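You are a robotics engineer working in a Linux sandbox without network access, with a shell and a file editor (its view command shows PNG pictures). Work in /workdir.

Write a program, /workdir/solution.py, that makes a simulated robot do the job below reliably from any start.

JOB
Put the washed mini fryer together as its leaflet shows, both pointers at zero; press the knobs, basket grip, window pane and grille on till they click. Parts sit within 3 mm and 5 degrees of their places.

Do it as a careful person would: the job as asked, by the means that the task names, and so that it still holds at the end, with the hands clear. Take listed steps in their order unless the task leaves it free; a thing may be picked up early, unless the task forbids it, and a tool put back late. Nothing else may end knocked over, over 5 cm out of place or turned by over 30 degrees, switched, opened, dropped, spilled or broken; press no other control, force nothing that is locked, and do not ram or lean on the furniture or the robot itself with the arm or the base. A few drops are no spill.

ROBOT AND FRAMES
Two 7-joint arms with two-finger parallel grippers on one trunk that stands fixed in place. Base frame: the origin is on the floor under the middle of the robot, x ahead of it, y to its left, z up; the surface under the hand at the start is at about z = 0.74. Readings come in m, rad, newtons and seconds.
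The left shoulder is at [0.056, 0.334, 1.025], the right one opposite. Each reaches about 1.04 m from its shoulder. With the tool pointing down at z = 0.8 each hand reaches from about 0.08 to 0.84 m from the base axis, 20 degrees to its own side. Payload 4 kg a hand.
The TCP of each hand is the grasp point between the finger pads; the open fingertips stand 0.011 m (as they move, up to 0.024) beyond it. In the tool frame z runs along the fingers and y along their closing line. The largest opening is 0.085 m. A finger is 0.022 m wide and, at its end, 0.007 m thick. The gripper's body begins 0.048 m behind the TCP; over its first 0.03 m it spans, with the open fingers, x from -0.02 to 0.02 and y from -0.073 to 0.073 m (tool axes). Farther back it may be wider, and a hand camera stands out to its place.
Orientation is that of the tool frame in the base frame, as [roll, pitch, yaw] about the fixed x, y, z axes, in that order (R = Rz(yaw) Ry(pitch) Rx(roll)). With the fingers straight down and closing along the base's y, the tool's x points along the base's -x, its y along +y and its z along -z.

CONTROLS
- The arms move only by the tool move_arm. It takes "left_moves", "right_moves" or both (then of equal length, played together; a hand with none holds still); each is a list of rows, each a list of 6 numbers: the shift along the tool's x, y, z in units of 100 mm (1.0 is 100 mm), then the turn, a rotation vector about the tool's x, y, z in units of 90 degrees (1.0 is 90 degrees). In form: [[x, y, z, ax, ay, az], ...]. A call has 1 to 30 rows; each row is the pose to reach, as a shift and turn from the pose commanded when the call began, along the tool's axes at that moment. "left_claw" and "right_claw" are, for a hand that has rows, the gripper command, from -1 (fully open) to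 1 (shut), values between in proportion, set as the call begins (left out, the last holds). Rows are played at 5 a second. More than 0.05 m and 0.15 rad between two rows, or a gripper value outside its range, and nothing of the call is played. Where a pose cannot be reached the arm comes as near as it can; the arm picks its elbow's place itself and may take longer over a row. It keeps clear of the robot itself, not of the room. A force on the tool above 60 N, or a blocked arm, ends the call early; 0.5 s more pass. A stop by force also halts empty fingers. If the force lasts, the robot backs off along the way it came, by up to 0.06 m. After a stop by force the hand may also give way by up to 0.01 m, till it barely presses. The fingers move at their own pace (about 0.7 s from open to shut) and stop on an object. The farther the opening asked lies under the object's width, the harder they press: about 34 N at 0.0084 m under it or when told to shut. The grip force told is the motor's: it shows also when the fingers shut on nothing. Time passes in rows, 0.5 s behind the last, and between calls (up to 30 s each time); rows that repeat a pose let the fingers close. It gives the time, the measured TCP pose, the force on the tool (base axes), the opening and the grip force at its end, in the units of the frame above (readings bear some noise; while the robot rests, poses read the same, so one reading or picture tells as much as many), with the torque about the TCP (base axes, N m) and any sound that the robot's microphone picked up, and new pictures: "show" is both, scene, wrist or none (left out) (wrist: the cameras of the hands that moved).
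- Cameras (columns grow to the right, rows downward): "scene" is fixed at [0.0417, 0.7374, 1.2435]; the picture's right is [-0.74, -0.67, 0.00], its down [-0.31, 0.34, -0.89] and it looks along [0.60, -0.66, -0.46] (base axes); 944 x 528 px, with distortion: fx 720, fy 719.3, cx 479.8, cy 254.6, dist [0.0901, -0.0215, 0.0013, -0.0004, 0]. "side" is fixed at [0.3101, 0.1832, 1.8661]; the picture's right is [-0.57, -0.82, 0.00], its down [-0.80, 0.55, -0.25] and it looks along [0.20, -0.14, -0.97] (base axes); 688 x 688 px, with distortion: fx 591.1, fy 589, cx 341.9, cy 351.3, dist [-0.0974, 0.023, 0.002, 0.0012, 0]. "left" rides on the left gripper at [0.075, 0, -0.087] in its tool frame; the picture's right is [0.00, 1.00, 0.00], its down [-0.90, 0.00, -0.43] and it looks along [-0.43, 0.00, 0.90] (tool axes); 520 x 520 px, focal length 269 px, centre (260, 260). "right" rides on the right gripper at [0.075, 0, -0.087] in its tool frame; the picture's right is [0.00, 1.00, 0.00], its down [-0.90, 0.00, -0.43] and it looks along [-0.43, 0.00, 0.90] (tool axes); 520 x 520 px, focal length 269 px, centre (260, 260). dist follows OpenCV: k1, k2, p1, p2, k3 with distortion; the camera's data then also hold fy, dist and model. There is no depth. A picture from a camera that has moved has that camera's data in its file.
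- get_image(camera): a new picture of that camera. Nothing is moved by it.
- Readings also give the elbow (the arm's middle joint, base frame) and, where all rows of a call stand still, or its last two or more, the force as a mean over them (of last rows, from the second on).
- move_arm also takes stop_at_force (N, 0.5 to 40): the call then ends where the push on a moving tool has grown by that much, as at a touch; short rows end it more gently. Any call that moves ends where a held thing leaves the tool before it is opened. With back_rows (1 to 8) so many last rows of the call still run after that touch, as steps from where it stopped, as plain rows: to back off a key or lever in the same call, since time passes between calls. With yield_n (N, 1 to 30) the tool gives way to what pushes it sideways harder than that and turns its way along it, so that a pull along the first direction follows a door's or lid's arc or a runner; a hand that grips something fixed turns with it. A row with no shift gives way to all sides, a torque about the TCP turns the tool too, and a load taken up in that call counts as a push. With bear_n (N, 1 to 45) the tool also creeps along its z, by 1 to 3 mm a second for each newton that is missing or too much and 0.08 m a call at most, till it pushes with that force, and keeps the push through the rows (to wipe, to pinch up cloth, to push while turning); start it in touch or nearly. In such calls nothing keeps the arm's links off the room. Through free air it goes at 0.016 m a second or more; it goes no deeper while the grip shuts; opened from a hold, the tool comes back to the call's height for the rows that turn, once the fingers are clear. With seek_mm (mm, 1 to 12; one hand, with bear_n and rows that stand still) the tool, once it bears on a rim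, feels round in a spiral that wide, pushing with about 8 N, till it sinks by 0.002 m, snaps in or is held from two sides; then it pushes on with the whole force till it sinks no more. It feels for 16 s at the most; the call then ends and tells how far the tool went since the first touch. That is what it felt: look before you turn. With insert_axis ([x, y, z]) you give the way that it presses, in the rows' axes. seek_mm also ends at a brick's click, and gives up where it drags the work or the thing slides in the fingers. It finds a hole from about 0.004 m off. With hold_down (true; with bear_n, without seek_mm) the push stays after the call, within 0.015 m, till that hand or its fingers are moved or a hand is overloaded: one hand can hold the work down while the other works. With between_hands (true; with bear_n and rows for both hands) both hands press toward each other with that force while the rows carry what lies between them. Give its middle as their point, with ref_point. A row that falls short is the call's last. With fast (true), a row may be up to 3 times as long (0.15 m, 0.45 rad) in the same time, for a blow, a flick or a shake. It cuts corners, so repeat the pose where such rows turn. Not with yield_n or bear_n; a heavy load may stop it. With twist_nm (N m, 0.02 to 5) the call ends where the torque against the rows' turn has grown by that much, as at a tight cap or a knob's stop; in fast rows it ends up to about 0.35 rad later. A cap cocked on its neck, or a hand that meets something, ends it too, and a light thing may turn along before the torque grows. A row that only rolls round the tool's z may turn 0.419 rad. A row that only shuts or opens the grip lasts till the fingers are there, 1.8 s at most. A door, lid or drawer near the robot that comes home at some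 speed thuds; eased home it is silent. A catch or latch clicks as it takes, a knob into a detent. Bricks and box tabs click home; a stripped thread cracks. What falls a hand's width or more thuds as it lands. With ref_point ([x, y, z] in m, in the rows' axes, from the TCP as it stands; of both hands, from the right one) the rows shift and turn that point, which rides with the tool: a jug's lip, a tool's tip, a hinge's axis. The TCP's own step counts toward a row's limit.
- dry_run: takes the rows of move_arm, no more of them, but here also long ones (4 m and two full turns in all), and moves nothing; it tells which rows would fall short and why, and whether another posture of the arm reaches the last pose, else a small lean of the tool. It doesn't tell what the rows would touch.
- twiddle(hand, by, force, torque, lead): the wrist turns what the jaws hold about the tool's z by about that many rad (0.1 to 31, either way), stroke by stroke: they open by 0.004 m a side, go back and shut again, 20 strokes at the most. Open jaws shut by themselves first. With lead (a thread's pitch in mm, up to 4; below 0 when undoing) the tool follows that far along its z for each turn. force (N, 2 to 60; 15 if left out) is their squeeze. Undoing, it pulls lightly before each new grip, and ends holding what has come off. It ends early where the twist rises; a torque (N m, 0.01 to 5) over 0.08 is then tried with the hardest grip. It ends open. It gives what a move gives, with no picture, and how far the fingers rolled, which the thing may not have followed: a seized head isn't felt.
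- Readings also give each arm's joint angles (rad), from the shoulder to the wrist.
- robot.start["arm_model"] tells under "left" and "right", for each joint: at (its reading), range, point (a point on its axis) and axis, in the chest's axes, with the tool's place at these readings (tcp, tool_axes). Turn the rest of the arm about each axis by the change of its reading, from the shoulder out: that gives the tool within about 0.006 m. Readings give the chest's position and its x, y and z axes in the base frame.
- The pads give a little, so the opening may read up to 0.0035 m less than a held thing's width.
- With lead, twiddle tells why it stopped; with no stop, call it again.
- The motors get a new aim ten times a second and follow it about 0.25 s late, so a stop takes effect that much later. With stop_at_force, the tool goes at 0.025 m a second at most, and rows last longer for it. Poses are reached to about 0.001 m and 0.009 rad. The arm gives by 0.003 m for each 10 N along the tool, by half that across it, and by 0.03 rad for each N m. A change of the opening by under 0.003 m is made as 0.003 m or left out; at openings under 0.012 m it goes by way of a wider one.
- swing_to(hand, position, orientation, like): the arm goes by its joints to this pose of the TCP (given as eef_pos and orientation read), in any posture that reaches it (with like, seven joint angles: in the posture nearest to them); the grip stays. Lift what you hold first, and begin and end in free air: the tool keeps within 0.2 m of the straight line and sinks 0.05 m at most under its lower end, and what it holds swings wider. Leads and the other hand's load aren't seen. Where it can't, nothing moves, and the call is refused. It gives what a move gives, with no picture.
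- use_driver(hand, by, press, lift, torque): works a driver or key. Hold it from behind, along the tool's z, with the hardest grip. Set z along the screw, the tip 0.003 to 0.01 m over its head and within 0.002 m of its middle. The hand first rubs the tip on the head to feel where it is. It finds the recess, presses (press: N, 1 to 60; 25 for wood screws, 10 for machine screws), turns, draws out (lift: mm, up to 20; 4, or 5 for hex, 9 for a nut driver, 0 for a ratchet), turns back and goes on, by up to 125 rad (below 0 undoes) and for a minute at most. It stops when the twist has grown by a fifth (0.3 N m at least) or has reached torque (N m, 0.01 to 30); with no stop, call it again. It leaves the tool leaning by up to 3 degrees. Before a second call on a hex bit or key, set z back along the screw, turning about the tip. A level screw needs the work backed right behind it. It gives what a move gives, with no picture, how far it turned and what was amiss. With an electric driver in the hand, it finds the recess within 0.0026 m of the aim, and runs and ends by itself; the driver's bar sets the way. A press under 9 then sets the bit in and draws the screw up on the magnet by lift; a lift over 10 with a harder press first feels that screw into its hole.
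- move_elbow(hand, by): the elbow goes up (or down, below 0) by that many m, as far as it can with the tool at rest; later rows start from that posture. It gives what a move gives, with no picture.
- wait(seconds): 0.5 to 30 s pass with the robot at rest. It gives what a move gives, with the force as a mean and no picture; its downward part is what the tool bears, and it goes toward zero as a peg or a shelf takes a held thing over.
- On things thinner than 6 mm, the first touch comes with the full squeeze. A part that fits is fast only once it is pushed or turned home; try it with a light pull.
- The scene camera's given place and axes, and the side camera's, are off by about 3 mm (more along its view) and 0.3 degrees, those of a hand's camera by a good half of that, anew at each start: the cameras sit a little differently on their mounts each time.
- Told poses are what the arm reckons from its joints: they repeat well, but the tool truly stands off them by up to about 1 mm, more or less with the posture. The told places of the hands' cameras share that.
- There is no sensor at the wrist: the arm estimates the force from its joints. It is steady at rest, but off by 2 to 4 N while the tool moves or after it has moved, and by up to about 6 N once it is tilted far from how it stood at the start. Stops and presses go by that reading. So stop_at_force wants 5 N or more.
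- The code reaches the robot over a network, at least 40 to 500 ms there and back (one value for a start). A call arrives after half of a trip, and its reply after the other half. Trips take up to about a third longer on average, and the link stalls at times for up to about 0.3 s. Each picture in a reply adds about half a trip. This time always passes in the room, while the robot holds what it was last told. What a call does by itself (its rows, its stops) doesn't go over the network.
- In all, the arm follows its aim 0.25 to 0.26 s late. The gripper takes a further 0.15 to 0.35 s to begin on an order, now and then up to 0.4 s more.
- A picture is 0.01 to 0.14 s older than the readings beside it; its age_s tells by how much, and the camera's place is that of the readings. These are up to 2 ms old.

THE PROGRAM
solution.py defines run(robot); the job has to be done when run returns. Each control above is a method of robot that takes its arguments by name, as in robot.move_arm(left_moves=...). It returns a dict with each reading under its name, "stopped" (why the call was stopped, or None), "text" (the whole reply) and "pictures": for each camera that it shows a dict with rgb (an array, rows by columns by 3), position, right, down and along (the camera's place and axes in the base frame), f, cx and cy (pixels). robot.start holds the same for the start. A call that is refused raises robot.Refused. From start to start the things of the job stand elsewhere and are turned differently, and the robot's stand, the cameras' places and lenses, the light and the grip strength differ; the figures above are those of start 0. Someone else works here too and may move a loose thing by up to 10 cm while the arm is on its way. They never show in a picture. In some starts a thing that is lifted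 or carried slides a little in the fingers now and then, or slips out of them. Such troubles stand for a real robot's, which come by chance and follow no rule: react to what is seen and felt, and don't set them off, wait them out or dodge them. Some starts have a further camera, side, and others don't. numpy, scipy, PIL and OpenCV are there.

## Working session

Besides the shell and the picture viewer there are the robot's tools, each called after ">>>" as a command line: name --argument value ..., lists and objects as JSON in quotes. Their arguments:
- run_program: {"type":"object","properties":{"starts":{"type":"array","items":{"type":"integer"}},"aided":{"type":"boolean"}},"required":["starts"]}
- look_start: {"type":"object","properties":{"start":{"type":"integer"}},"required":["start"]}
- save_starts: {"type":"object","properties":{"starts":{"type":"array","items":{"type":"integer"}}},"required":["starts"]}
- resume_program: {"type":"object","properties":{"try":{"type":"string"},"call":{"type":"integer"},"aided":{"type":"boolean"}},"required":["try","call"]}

Start 0 reads:
time_s: 0.0
left_eef_pos: [0.4478, 0.3084, 1.0915]
left_orientation: [3.142, 0.0, -3.141]
left_contact_force: [0.0, 0.0, 0.0]
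left_ft_torque: [0.0, 0.0, 0.0]
left_finger_gap: 0.0852
left_grip_force: 0.0
left_joint angles: [-0.82, 0.691, -1.682, 1.482, 0.693, 1.71, 2.36]
left_elbow: [0.2299, 0.5311, 1.3529]
right_eef_pos: [0.4496, -0.0974, 1.0556]
right_orientation: [-3.14, 0.0, -3.141]
right_contact_force: [0.0, 0.0, 0.0]
right_ft_torque: [0.0, 0.0, 0.0]
right_finger_gap: 0.0852
right_grip_force: 0.1
right_joint angles: [0.257, 0.386, -0.421, 1.384, 0.157, 1.407, 2.466]
right_elbow: [0.2118, -0.2961, 1.416]
chest position: [-0.0, -0.0002, 1.0248]
chest axes: [[1.0, 0.0, 0.0], [0.0, 1.0, 0.0], [0.0, 0.0, 1.0]]
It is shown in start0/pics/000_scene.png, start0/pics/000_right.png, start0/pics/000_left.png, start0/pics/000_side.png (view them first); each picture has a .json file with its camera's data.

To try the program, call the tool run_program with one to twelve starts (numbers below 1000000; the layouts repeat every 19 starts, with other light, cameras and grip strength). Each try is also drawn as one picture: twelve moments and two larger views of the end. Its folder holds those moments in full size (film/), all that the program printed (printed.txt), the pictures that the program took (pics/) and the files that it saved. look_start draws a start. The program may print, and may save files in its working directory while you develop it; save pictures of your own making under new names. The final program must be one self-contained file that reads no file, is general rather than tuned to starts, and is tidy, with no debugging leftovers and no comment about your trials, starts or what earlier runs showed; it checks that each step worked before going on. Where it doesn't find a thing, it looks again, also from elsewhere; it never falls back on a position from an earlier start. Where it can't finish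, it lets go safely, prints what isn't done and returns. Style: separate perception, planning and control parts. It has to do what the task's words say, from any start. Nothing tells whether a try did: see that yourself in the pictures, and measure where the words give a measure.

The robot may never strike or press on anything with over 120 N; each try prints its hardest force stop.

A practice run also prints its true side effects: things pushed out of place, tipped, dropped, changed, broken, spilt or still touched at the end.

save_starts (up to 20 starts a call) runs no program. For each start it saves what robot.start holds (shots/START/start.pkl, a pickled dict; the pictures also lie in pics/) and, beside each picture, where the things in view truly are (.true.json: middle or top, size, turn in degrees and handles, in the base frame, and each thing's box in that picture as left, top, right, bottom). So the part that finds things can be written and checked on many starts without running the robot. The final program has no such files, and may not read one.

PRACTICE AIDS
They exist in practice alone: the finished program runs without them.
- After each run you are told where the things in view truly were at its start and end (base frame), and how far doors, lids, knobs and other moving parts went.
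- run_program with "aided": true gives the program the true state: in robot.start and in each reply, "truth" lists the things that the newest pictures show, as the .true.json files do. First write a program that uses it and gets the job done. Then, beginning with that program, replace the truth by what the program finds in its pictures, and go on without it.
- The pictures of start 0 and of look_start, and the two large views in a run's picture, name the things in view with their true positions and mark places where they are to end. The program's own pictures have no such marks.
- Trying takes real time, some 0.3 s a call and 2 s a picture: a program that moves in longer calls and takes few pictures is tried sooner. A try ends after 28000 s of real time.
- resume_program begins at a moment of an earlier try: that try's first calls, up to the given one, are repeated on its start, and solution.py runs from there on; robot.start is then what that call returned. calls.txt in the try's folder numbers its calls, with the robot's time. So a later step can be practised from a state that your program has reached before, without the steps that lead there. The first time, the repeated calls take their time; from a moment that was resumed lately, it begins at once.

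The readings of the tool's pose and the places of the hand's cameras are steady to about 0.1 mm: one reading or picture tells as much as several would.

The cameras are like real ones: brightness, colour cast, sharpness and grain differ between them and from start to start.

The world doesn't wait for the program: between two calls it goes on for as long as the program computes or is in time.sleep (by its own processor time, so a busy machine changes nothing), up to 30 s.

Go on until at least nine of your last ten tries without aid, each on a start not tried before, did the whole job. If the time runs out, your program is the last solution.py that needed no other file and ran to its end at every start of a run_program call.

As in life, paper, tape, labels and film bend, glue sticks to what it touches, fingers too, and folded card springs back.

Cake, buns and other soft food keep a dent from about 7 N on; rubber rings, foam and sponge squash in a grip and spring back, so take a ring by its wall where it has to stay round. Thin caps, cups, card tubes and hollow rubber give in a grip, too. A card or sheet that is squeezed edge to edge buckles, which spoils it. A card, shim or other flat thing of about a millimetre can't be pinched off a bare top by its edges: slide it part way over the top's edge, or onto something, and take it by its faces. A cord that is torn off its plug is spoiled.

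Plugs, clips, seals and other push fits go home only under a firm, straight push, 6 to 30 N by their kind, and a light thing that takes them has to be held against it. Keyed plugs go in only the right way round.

```bash
cd /workdir; ls -laR . | head -60; cat start0/pics/*.json; nproc; free -g; python3 -c "import cv2, scipy, numpy, PIL; print(cv2.__version__, scipy.__version__, numpy.__version__, PIL.__version__)"; python3 --version
```

```text
.:
total 16
drwxr-xr-x  4 agent agent 4096 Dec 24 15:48 .
drwxr-xr-x 22 root  root  4096 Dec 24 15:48 ..
drwxr-xr-x  2 agent agent 4096 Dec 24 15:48 pics
drwxr-xr-x  3 agent agent 4096 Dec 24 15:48 start0

./pics:
total 8
drwxr-xr-x 2 agent agent 4096 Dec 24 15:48 .
drwxr-xr-x 4 agent agent 4096 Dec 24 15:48 ..

./start0:
total 12
drwxr-xr-x 3 agent agent 4096 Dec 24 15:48 .
drwxr-xr-x 4 agent agent 4096 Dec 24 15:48 ..
drwxr-xr-x 2 agent agent 4096 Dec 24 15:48 pics

./start0/pics:
total 2080
drwxr-xr-x 2 agent agent   4096 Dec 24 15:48 .
drwxr-xr-x 3 agent agent   4096 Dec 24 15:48 ..
-rw-r--r-- 1 agent agent    193 Jan  1  1970 000_left.json
-rw-r--r-- 1 agent agent 353443 Jan  1  1970 000_left.png
-rw-r--r-- 1 agent agent    198 Jan  1  1970 000_right.json
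-rw-r--r-- 1 agent agent 337782 Jan  1  1970 000_right.png
-rw-r--r-- 1 agent agent    277 Jan  1  1970 000_scene.json
-rw-r--r-- 1 agent agent 734139 Jan  1  1970 000_scene.png
-rw-r--r-- 1 agent agent    275 Jan  1  1970 000_side.json
-rw-r--r-- 1 agent agent 671266 Jan  1  1970 000_side.png
{"position": [0.3729, 0.3085, 1.1787], "right": [-0.0012, 1.0, -0.0009], "down": [0.9028, 0.0016, 0.43], "along": [0.43, -0.0003, -0.9028], "f": 268.8, "cx": 260.0, "cy": 260.0, "age_s": 0.026}{"position": [0.3753, -0.0971, 1.1429], "right": [-0.0007, 1.0, -0.0012], "down": [0.9031, 0.0012, 0.4293], "along": [0.4293, -0.0008, -0.9031], "f": 268.8, "cx": 260.0, "cy": 260.0, "age_s": 0.036}{"position": [0.0417, 0.7374, 1.2435], "right": [-0.7414, -0.671, 0.0], "down": [-0.3074, 0.3397, -0.8889], "along": [0.5964, -0.6591, -0.4581], "f": 720.0, "cx": 479.8, "cy": 254.6, "fy": 719.3, "dist": [0.0901, -0.0215, 0.0013, -0.0004, 0], "model": "radial", "age_s": 0.077}{"position": [0.3101, 0.1832, 1.8661], "right": [-0.5668, -0.8238, 0.0], "down": [-0.7981, 0.5491, -0.2482], "along": [0.2045, -0.1407, -0.9687], "f": 591.1, "cx": 341.9, "cy": 351.3, "fy": 589.0, "dist": [-0.0974, 0.023, 0.002, 0.0012, 0], "model": "radial", "age_s": 0.102}2
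               total        used        free      shared  buff/cache   available
Mem:               3           0           3           0           0           3
Swap:              0           0           0
4.12.0 1.16.1 2.3.5 12.3.0
Python 3.13.15
```

View /workdir/start0/pics/000_scene.png

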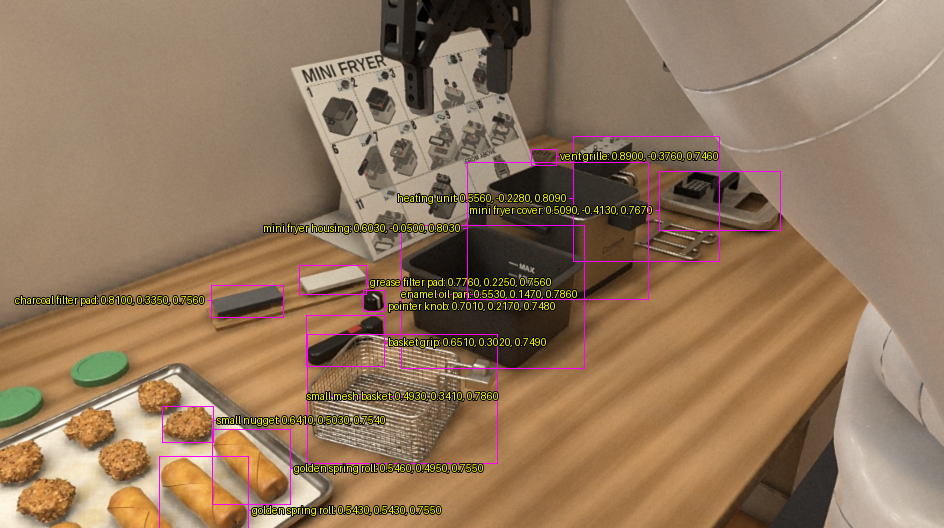

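View /workdir/start0/pics/000_side.png

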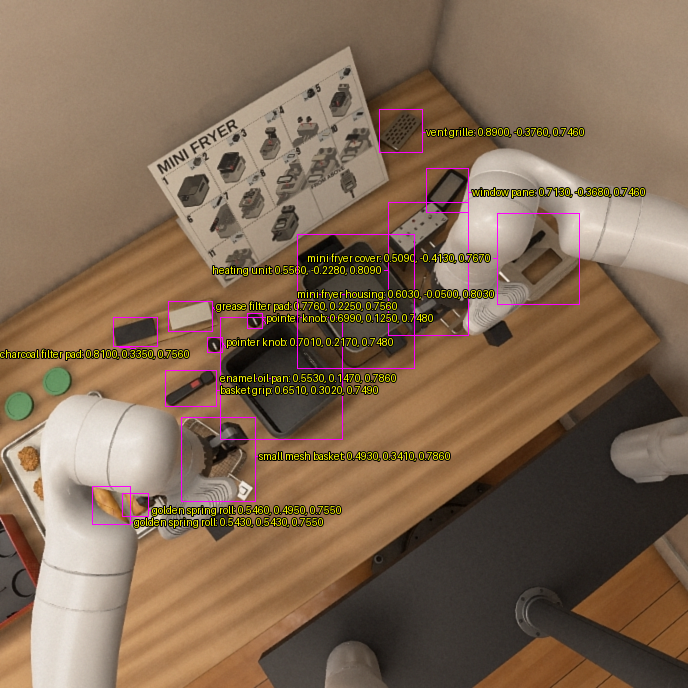

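View /workdir/start0/pics/000_right.png

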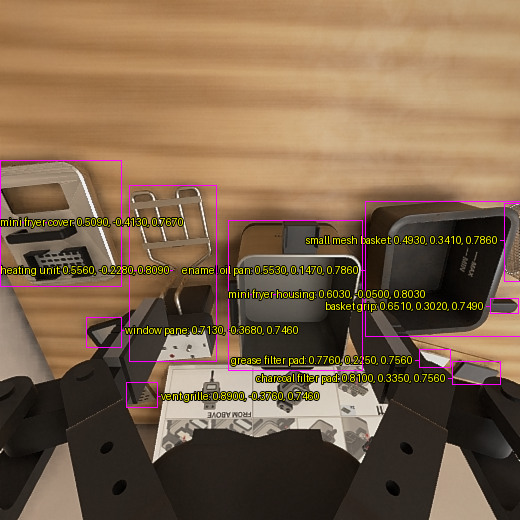

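View /workdir/start0/pics/000_left.png

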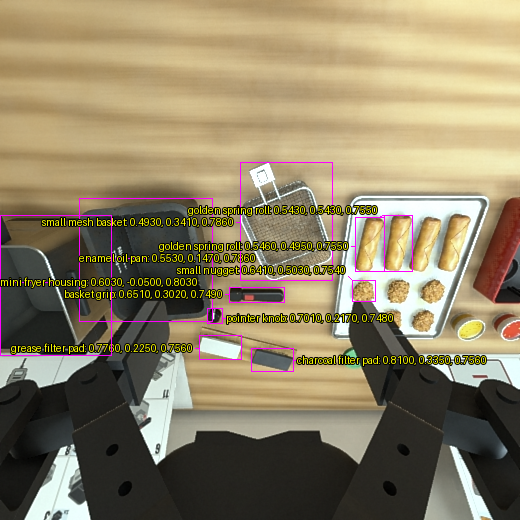

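>>> save_starts --starts '[0,1,2,3,4,5,6,7,8,9,10,11,12,13,14,15,16,17,18]'

```text
shots/0: start.pkl, pics/000_scene.true.json, pics/000_right.true.json, pics/000_left.true.json, pics/000_side.true.json
shots/1: start.pkl, pics/000_scene.true.json, pics/000_right.true.json, pics/000_left.true.json, pics/000_side.true.json
shots/2: start.pkl, pics/000_scene.true.json, pics/000_right.true.json, pics/000_left.true.json, pics/000_side.true.json
shots/3: start.pkl, pics/000_scene.true.json, pics/000_right.true.json, pics/000_left.true.json, pics/000_side.true.json
shots/4: start.pkl, pics/000_scene.true.json, pics/000_right.true.json, pics/000_left.true.json, pics/000_side.true.json
shots/5: start.pkl, pics/000_scene.true.json, pics/000_right.true.json, pics/000_left.true.json, pics/000_side.true.json
shots/6: start.pkl, pics/000_scene.true.json, pics/000_right.true.json, pics/000_left.true.json, pics/000_side.true.json
shots/7: start.pkl, pics/000_scene.true.json, pics/000_right.true.json, pics/000_left.true.json, pics/000_side.true.json
shots/8: start.pkl, pics/000_scene.true.json, pics/000_right.true.json, pics/000_left.true.json, pics/000_side.true.json
shots/9: start.pkl, pics/000_scene.true.json, pics/000_right.true.json, pics/000_left.true.json, pics/000_side.true.json
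shots/10: start.pkl, pics/000_scene.true.json, pics/000_right.true.json, pics/000_left.true.json, pics/000_side.true.json
shots/11: start.pkl, pics/000_scene.true.json, pics/000_right.true.json, pics/000_left.true.json, pics/000_side.true.json
shots/12: start.pkl, pics/000_scene.true.json, pics/000_right.true.json, pics/000_left.true.json, pics/000_side.true.json
shots/13: start.pkl, pics/000_scene.true.json, pics/000_right.true.json, pics/000_left.true.json, pics/000_side.true.json
shots/14: start.pkl, pics/000_scene.true.json, pics/000_right.true.json, pics/000_left.true.json, pics/000_side.true.json
shots/15: start.pkl, pics/000_scene.true.json, pics/000_right.true.json, pics/000_left.true.json, pics/000_side.true.json
shots/16: start.pkl, pics/000_scene.true.json, pics/000_right.true.json, pics/000_left.true.json, pics/000_side.true.json
shots/17: start.pkl, pics/000_scene.true.json, pics/000_right.true.json, pics/000_left.true.json, pics/000_side.true.json
shots/18: start.pkl, pics/000_scene.true.json, pics/000_right.true.json, pics/000_left.true.json, pics/000_side.true.json
```

```bash
cd /workdir; ls -R shots/0 shots/5; for c in scene right left side; do echo $c; cat shots/0/pics/000_$c.true.json; echo; done; python3 -c "
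import pickle
d=pickle.load(open('shots/0/start.pkl','rb'))
for k,v in d.items():
    if k=='pictures':
        for c,p in v.items(): print(c,{a:(b if a!='rgb' else b.shape) for a,b in p.items()})
    else: print(k,v)
"
```

```text
shots/0:
pics
start.pkl

shots/0/pics:
000_left.json
000_left.png
000_left.true.json
000_right.json
000_right.png
000_right.true.json
000_scene.json
000_scene.png
000_scene.true.json
000_side.json
000_side.png
000_side.true.json

shots/5:
pics
start.pkl

shots/5/pics:
000_left.json
000_left.png
000_left.true.json
000_right.json
000_right.png
000_right.true.json
000_scene.json
000_scene.png
000_scene.true.json
000_side.json
000_side.png
000_side.true.json
scene
{"time_s": 0.0, "things": [{"name": "enamel oil pan", "centre": [0.553, 0.147, 0.786], "size": [0.158, 0.188, 0.092], "yaw": -85.0, "tilt": 0, "foot_top_z": [0.74, 0.832], "box": [401, 225, 584, 368]}, {"name": "heating unit", "centre": [0.556, -0.228, 0.809], "size": [0.112, 0.215, 0.137], "yaw": -84.0, "tilt": 0, "foot_top_z": [0.74, 0.877], "box": [573, 136, 719, 261]}, {"name": "small mesh basket", "centre": [0.493, 0.341, 0.786], "size": [0.114, 0.179, 0.093], "yaw": -68.0, "tilt": 0, "foot_top_z": [0.74, 0.833], "box": [307, 334, 497, 463]}, {"name": "mini fryer cover", "centre": [0.509, -0.413, 0.767], "size": [0.158, 0.188, 0.054], "yaw": -84.0, "tilt": 0, "foot_top_z": [0.74, 0.794], "handles": [[0.509, -0.413, 0.788]], "box": [659, 171, 780, 230]}, {"name": "grease filter pad", "centre": [0.776, 0.225, 0.756], "size": [0.082, 0.038, 0.007], "yaw": -108.0, "tilt": 0, "foot_top_z": [0.753, 0.76], "box": [299, 265, 366, 294]}, {"name": "charcoal filter pad", "centre": [0.81, 0.335, 0.756], "size": [0.082, 0.038, 0.007], "yaw": -108.0, "tilt": 0, "foot_top_z": [0.753, 0.76], "box":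 [211, 285, 283, 317]}, {"name": "pointer knob", "centre": [0.701, 0.217, 0.748], "size": [0.028, 0.026, 0.017], "yaw": -96.0, "tilt": 0, "foot_top_z": [0.74, 0.757], "box": [363, 290, 384, 311]}, {"name": "pointer knob", "centre": [0.699, 0.125, 0.748], "size": [0.028, 0.026, 0.017], "yaw": -97.0, "tilt": 0, "foot_top_z": [0.74, 0.757]}, {"name": "basket grip", "centre": [0.651, 0.302, 0.749], "size": [0.023, 0.104, 0.018], "yaw": 178.0, "tilt": 0, "foot_top_z": [0.74, 0.758], "box": [306, 315, 384, 366]}, {"name": "window pane", "centre": [0.713, -0.368, 0.746], "size": [0.1, 0.05, 0.013], "yaw": -71.0, "tilt": 0, "foot_top_z": [0.74, 0.753]}, {"name": "vent grille", "centre": [0.89, -0.376, 0.746], "size": [0.096, 0.052, 0.011], "yaw": -71.0, "tilt": 0, "foot_top_z": [0.74, 0.751], "box": [531, 149, 556, 165]}, {"name": "mini fryer housing", "centre": [0.603, -0.05, 0.803], "size": [0.178, 0.27, 0.127], "yaw": -90.0, "tilt": 0, "foot_top_z": [0.74, 0.867], "box": [467, 162, 648, 299]}, {"name": "golden spring roll", "centre": [0.546, 0.495, 0.755], "size": [0.099, 0.029, 0.023], "yaw": -3.0, "tilt": 0, "foot_top_z": [0.744, 0.767], "box": [212, 429, 290, 504]}, {"name": "golden spring roll", "centre": [0.543, 0.543, 0.755], "size": [0.099, 0.029, 0.023], "yaw": 2.0, "tilt": 0, "foot_top_z": [0.744, 0.767], "box": [159, 456, 248, 535]}, {"name": "small nugget", "centre": [0.641, 0.503, 0.754], "size": [0.049, 0.038, 0.021], "yaw": 4.0, "tilt": 0, "foot_top_z": [0.744, 0.765], "box": [162, 406, 213, 442]}]}
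right
{"time_s": 0.0, "things": [{"name": "enamel oil pan", "centre": [0.553, 0.147, 0.786], "size": [0.158, 0.188, 0.092], "yaw": -85.0, "tilt": 0, "foot_top_z": [0.74, 0.832], "box": [365, 201, 520, 336]}, {"name": "heating unit", "centre": [0.556, -0.228, 0.809], "size": [0.112, 0.215, 0.137], "yaw": -84.0, "tilt": 0, "foot_top_z": [0.74, 0.877], "box": [129, 185, 216, 361]}, {"name": "small mesh basket", "centre": [0.493, 0.341, 0.786], "size": [0.114, 0.179, 0.093], "yaw": -68.0, "tilt": 0, "foot_top_z": [0.74, 0.833], "box": [504, 203, 520, 281]}, {"name": "mini fryer cover", "centre": [0.509, -0.413, 0.767], "size": [0.158, 0.188, 0.054], "yaw": -84.0, "tilt": 0, "foot_top_z": [0.74, 0.794], "handles": [[0.509, -0.413, 0.788]], "box": [0, 160, 121, 286]}, {"name": "grease filter pad", "centre": [0.776, 0.225, 0.756], "size": [0.082, 0.038, 0.007], "yaw": -108.0, "tilt": 0, "foot_top_z": [0.753, 0.76], "box": [419, 349, 450, 367]}, {"name": "charcoal filter pad", "centre": [0.81, 0.335, 0.756], "size": [0.082, 0.038, 0.007], "yaw": -108.0, "tilt": 0, "foot_top_z": [0.753, 0.76], "box": [452, 361, 500, 384]}, {"name": "pointer knob", "centre": [0.701, 0.217, 0.748], "size": [0.028, 0.026, 0.017], "yaw": -96.0, "tilt": 0, "foot_top_z": [0.74, 0.757]}, {"name": "pointer knob", "centre": [0.699, 0.125, 0.748], "size": [0.028, 0.026, 0.017], "yaw": -97.0, "tilt": 0, "foot_top_z": [0.74, 0.757]}, {"name": "basket grip", "centre": [0.651, 0.302, 0.749], "size": [0.023, 0.104, 0.018], "yaw": 178.0, "tilt": 0, "foot_top_z": [0.74, 0.758], "box": [490, 298, 518, 313]}, {"name": "window pane", "centre": [0.713, -0.368, 0.746], "size": [0.1, 0.05, 0.013], "yaw": -71.0, "tilt": 0, "foot_top_z": [0.74, 0.753], "box": [86, 317, 121, 347]}, {"name": "vent grille", "centre": [0.89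, -0.376, 0.746], "size": [0.096, 0.052, 0.011], "yaw": -71.0, "tilt": 0, "foot_top_z": [0.74, 0.751], "box": [126, 382, 157, 407]}, {"name": "mini fryer housing", "centre": [0.603, -0.05, 0.803], "size": [0.178, 0.27, 0.127], "yaw": -90.0, "tilt": 0, "foot_top_z": [0.74, 0.867], "box": [228, 220, 362, 370]}, {"name": "golden spring roll", "centre": [0.546, 0.495, 0.755], "size": [0.099, 0.029, 0.023], "yaw": -3.0, "tilt": 0, "foot_top_z": [0.744, 0.767]}, {"name": "golden spring roll", "centre": [0.543, 0.543, 0.755], "size": [0.099, 0.029, 0.023], "yaw": 2.0, "tilt": 0, "foot_top_z": [0.744, 0.767]}, {"name": "small nugget", "centre": [0.641, 0.503, 0.754], "size": [0.049, 0.038, 0.021], "yaw": 4.0, "tilt": 0, "foot_top_z": [0.744, 0.765]}]}
left
{"time_s": 0.0, "things": [{"name": "enamel oil pan", "centre": [0.553, 0.147, 0.786], "size": [0.158, 0.188, 0.092], "yaw": -85.0, "tilt": 0, "foot_top_z": [0.74, 0.832], "box": [79, 198, 212, 321]}, {"name": "heating unit", "centre": [0.556, -0.228, 0.809], "size": [0.112, 0.215, 0.137], "yaw": -84.0, "tilt": 0, "foot_top_z": [0.74, 0.877]}, {"name": "small mesh basket", "centre": [0.493, 0.341, 0.786], "size": [0.114, 0.179, 0.093], "yaw": -68.0, "tilt": 0, "foot_top_z": [0.74, 0.833], "box": [240, 162, 332, 280]}, {"name": "mini fryer cover", "centre": [0.509, -0.413, 0.767], "size": [0.158, 0.188, 0.054], "yaw": -84.0, "tilt": 0, "foot_top_z": [0.74, 0.794], "handles": [[0.509, -0.413, 0.788]]}, {"name": "grease filter pad", "centre": [0.776, 0.225, 0.756], "size": [0.082, 0.038, 0.007], "yaw": -108.0, "tilt": 0, "foot_top_z": [0.753, 0.76], "box": [199, 335, 241, 359]}, {"name": "charcoal filter pad", "centre": [0.81, 0.335, 0.756], "size": [0.082, 0.038, 0.007], "yaw": -108.0, "tilt": 0, "foot_top_z": [0.753, 0.76], "box":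 [251, 348, 293, 371]}, {"name": "pointer knob", "centre": [0.701, 0.217, 0.748], "size": [0.028, 0.026, 0.017], "yaw": -96.0, "tilt": 0, "foot_top_z": [0.74, 0.757], "box": [207, 308, 222, 323]}, {"name": "pointer knob", "centre": [0.699, 0.125, 0.748], "size": [0.028, 0.026, 0.017], "yaw": -97.0, "tilt": 0, "foot_top_z": [0.74, 0.757]}, {"name": "basket grip", "centre": [0.651, 0.302, 0.749], "size": [0.023, 0.104, 0.018], "yaw": 178.0, "tilt": 0, "foot_top_z": [0.74, 0.758], "box": [229, 287, 284, 302]}, {"name": "window pane", "centre": [0.713, -0.368, 0.746], "size": [0.1, 0.05, 0.013], "yaw": -71.0, "tilt": 0, "foot_top_z": [0.74, 0.753]}, {"name": "vent grille", "centre": [0.89, -0.376, 0.746], "size": [0.096, 0.052, 0.011], "yaw": -71.0, "tilt": 0, "foot_top_z": [0.74, 0.751]}, {"name": "mini fryer housing", "centre": [0.603, -0.05, 0.803], "size": [0.178, 0.27, 0.127], "yaw": -90.0, "tilt": 0, "foot_top_z": [0.74, 0.867], "box": [0, 215, 111, 355]}, {"name": "golden spring roll", "centre": [0.546, 0.495, 0.755], "size": [0.099, 0.029, 0.023], "yaw": -3.0, "tilt": 0, "foot_top_z": [0.744, 0.767], "box": [355, 217, 384, 271]}, {"name": "golden spring roll", "centre": [0.543, 0.543, 0.755], "size": [0.099, 0.029, 0.023], "yaw": 2.0, "tilt": 0, "foot_top_z": [0.744, 0.767], "box": [384, 215, 412, 271]}, {"name": "small nugget", "centre": [0.641, 0.503, 0.754], "size": [0.049, 0.038, 0.021], "yaw": 4.0, "tilt": 0, "foot_top_z": [0.744, 0.765], "box": [352, 280, 375, 301]}]}
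side
{"time_s": 0.0, "things": [{"name": "enamel oil pan", "centre": [0.553, 0.147, 0.786], "size": [0.158, 0.188, 0.092], "yaw": -85.0, "tilt": 0, "foot_top_z": [0.74, 0.832], "box": [220, 317, 342, 439]}, {"name": "heating unit", "centre": [0.556, -0.228, 0.809], "size": [0.112, 0.215, 0.137], "yaw": -84.0, "tilt": 0, "foot_top_z": [0.74, 0.877], "box": [388, 202, 468, 335]}, {"name": "small mesh basket", "centre": [0.493, 0.341, 0.786], "size": [0.114, 0.179, 0.093], "yaw": -68.0, "tilt": 0, "foot_top_z": [0.74, 0.833], "box": [181, 417, 255, 501]}, {"name": "mini fryer cover", "centre": [0.509, -0.413, 0.767], "size": [0.158, 0.188, 0.054], "yaw": -84.0, "tilt": 0, "foot_top_z": [0.74, 0.794], "handles": [[0.509, -0.413, 0.788]], "box": [497, 213, 579, 304]}, {"name": "grease filter pad", "centre": [0.776, 0.225, 0.756], "size": [0.082, 0.038, 0.007], "yaw": -108.0, "tilt": 0, "foot_top_z": [0.753, 0.76], "box": [168, 301, 212, 331]}, {"name": "charcoal filter pad", "centre": [0.81, 0.335, 0.756], "size": [0.082, 0.038, 0.007], "yaw": -108.0, "tilt": 0, "foot_top_z": [0.753, 0.76], "box": [113, 317, 157, 346]}, {"name": "pointer knob", "centre": [0.701, 0.217, 0.748], "size": [0.028, 0.026, 0.017], "yaw": -96.0, "tilt": 0, "foot_top_z": [0.74, 0.757], "box": [207, 337, 222, 352]}, {"name": "pointer knob", "centre": [0.699, 0.125, 0.748], "size": [0.028, 0.026, 0.017], "yaw": -97.0, "tilt": 0, "foot_top_z": [0.74, 0.757], "box": [247, 313, 262, 328]}, {"name": "basket grip", "centre": [0.651, 0.302, 0.749], "size": [0.023, 0.104, 0.018], "yaw": 178.0, "tilt": 0, "foot_top_z": [0.74, 0.758], "box": [165, 370, 216, 406]}, {"name": "window pane", "centre": [0.713, -0.368, 0.746], "size": [0.1, 0.05, 0.013], "yaw": -71.0, "tilt": 0, "foot_top_z": [0.74, 0.753], "box": [426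, 168, 468, 212]}, {"name": "vent grille", "centre": [0.89, -0.376, 0.746], "size": [0.096, 0.052, 0.011], "yaw": -71.0, "tilt": 0, "foot_top_z": [0.74, 0.751], "box": [379, 109, 422, 152]}, {"name": "mini fryer housing", "centre": [0.603, -0.05, 0.803], "size": [0.178, 0.27, 0.127], "yaw": -90.0, "tilt": 0, "foot_top_z": [0.74, 0.867], "box": [297, 234, 414, 368]}, {"name": "golden spring roll", "centre": [0.546, 0.495, 0.755], "size": [0.099, 0.029, 0.023], "yaw": -3.0, "tilt": 0, "foot_top_z": [0.744, 0.767], "box": [122, 493, 148, 516]}, {"name": "golden spring roll", "centre": [0.543, 0.543, 0.755], "size": [0.099, 0.029, 0.023], "yaw": 2.0, "tilt": 0, "foot_top_z": [0.744, 0.767], "box": [92, 486, 130, 524]}, {"name": "small nugget", "centre": [0.641, 0.503, 0.754], "size": [0.049, 0.038, 0.021], "yaw": 4.0, "tilt": 0, "foot_top_z": [0.744, 0.765]}]}
stopped None
text time_s: 0.0
left_eef_pos: [0.4478, 0.3084, 1.0915]
left_orientation: [3.142, 0.0, -3.141]
left_contact_force: [0.0, 0.0, 0.0]
left_ft_torque: [0.0, 0.0, 0.0]
left_finger_gap: 0.0852
left_grip_force: 0.0
left_joint angles: [-0.82, 0.691, -1.682, 1.482, 0.693, 1.71, 2.36]
left_elbow: [0.2299, 0.5311, 1.3529]
right_eef_pos: [0.4496, -0.0974, 1.0556]
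right_orientation: [-3.14, 0.0, -3.141]
right_contact_force: [0.0, 0.0, 0.0]
right_ft_torque: [0.0, 0.0, 0.0]
right_finger_gap: 0.0852
right_grip_force: 0.1
right_joint angles: [0.257, 0.386, -0.421, 1.384, 0.157, 1.407, 2.466]
right_elbow: [0.2118, -0.2961, 1.416]
chest position: [-0.0, -0.0002, 1.0248]
chest axes: [[1.0, 0.0, 0.0], [0.0, 1.0, 0.0], [0.0, 0.0, 1.0]]
time_s 0.0
left_eef_pos [0.4478, 0.3084, 1.0915]
left_orientation [3.142, 0.0, -3.141]
left_contact_force [0.0, 0.0, 0.0]
left_ft_torque [0.0, 0.0, 0.0]
left_finger_gap 0.0852
left_grip_force 0.0
left_joint angles [-0.82, 0.691, -1.682, 1.482, 0.693, 1.71, 2.36]
left_elbow [0.2299, 0.5311, 1.3529]
right_eef_pos [0.4496, -0.0974, 1.0556]
right_orientation [-3.14, 0.0, -3.141]
right_contact_force [0.0, 0.0, 0.0]
right_ft_torque [0.0, 0.0, 0.0]
right_finger_gap 0.0852
right_grip_force 0.1
right_joint angles [0.257, 0.386, -0.421, 1.384, 0.157, 1.407, 2.466]
right_elbow [0.2118, -0.2961, 1.416]
chest position [-0.0, -0.0002, 1.0248]
chest axes [[1.0, 0.0, 0.0], [0.0, 1.0, 0.0], [0.0, 0.0, 1.0]]
scene {'position': array([0.0417, 0.7374, 1.2435]), 'right': array([-0.7414, -0.671 ,  0.    ]), 'down': array([-0.3074,  0.3397, -0.8889]), 'along': array([ 0.5964, -0.6591, -0.4581]), 'f': 720.0, 'cx': 479.8, 'cy': 254.6, 'fy': 719.3, 'dist': array([ 0.0901, -0.0215,  0.0013, -0.0004,  0.    ]), 'model': 'radial', 'age_s': 0.077, 'rgb': (528, 944, 3)}
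right {'position': array([ 0.3753, -0.0971,  1.1429]), 'right': array([-7.0e-04,  1.0e+00, -1.2e-03]), 'down': array([0.9031, 0.0012, 0.4293]), 'along': array([ 4.293e-01, -8.000e-04, -9.031e-01]), 'f': 268.8, 'cx': 260.0, 'cy': 260.0, 'age_s': 0.036, 'rgb': (520, 520, 3)}
left {'position': array([0.3729, 0.3085, 1.1787]), 'right': array([-1.2e-03,  1.0e+00, -9.0e-04]), 'down': array([0.9028, 0.0016, 0.43  ]), 'along': array([ 4.300e-01, -3.000e-04, -9.028e-01]), 'f': 268.8, 'cx': 260.0, 'cy': 260.0, 'age_s': 0.026, 'rgb': (520, 520, 3)}
side {'position': array([0.3101, 0.1832, 1.8661]), 'right': array([-0.5668, -0.8238,  0.    ]), 'down': array([-0.7981,  0.5491, -0.2482]), 'along': array([ 0.2045, -0.1407, -0.9687]), 'f': 591.1, 'cx': 341.9, 'cy': 351.3, 'fy': 589.0, 'dist': array([-0.0974,  0.023 ,  0.002 ,  0.0012,  0.    ]), 'model': 'radial', 'age_s': 0.102, 'rgb': (688, 688, 3)}
arm_model {'left': {'at': [-0.81978, 0.6908, -1.6825, 1.48178, 0.69359, 1.70972, 2.36056], 'range': [[-3.05433, 3.05433], [-2.19911, 2.19911], [-3.05433, 3.05433], [0.03491, 2.53073], [-3.05433, 3.05433], [-2.04204, 2.04204], [-3.05433, 3.05433]], 'point': [[0.06, 0.33, -0.1284], [0.0561, 0.3337, 0.0], [0.1429, 0.436, 0.1622], [0.2305, 0.5309, 0.3283], [0.3733, 0.3826, 0.3614], [0.4478, 0.3087, 0.3762], [0.4477, 0.3085, 0.2087]], 'axis': [[0.0, 0.0, -1.0], [-0.731, 0.6824, 0.0], [0.4348, 0.4658, 0.7707], [0.6042, 0.4838, -0.6332], [0.7038, -0.6966, 0.1393], [0.7035, 0.7107, -0.0002], [0.0005, -0.0007, -1.0]], 'slides': [False, False, False, False, False, False, False], 'tcp': [0.4478, 0.3084, 0.0667], 'tool_axes': [[-1.0, -0.0007, -0.0005], [-0.0007, 1.0, -0.0007], [0.0005, -0.0007, -1.0]]}, 'right': {'at': [0.25621, 0.38502, -0.42115, 1.3837, 0.15673, 1.40674, 2.46632], 'range': [[-3.05433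, 3.05433], [-2.19911, 2.19911], [-3.05433, 3.05433], [0.03491, 2.53073], [-3.05433, 3.05433], [-2.04204, 2.04204], [-3.05433, 3.05433]], 'point': [[0.06, -0.33, -0.1284], [0.0614, -0.3352, 0.0], [0.1394, -0.3213, 0.195], [0.2121, -0.2963, 0.3909], [0.3687, -0.1627, 0.3576], [0.4501, -0.0972, 0.3402], [0.4499, -0.0973, 0.1728]], 'axis': [[0.0, 0.0, 1.0], [-0.2533, 0.9674, 0.0], [-0.3634, -0.0952, -0.9268], [-0.5978, 0.7868, 0.1536], [-0.7697, -0.6169, 0.1644], [-0.6254, 0.7803, -0.0004], [0.0005, 0.0009, 1.0]], 'slides': [False, False, False, False, False, False, False], 'tcp': [0.4498, -0.0974, 0.0307], 'tool_axes': [[-1.0, -0.0003, 0.0005], [-0.0003, 1.0, -0.0009], [-0.0005, -0.0009, -1.0]]}}
```

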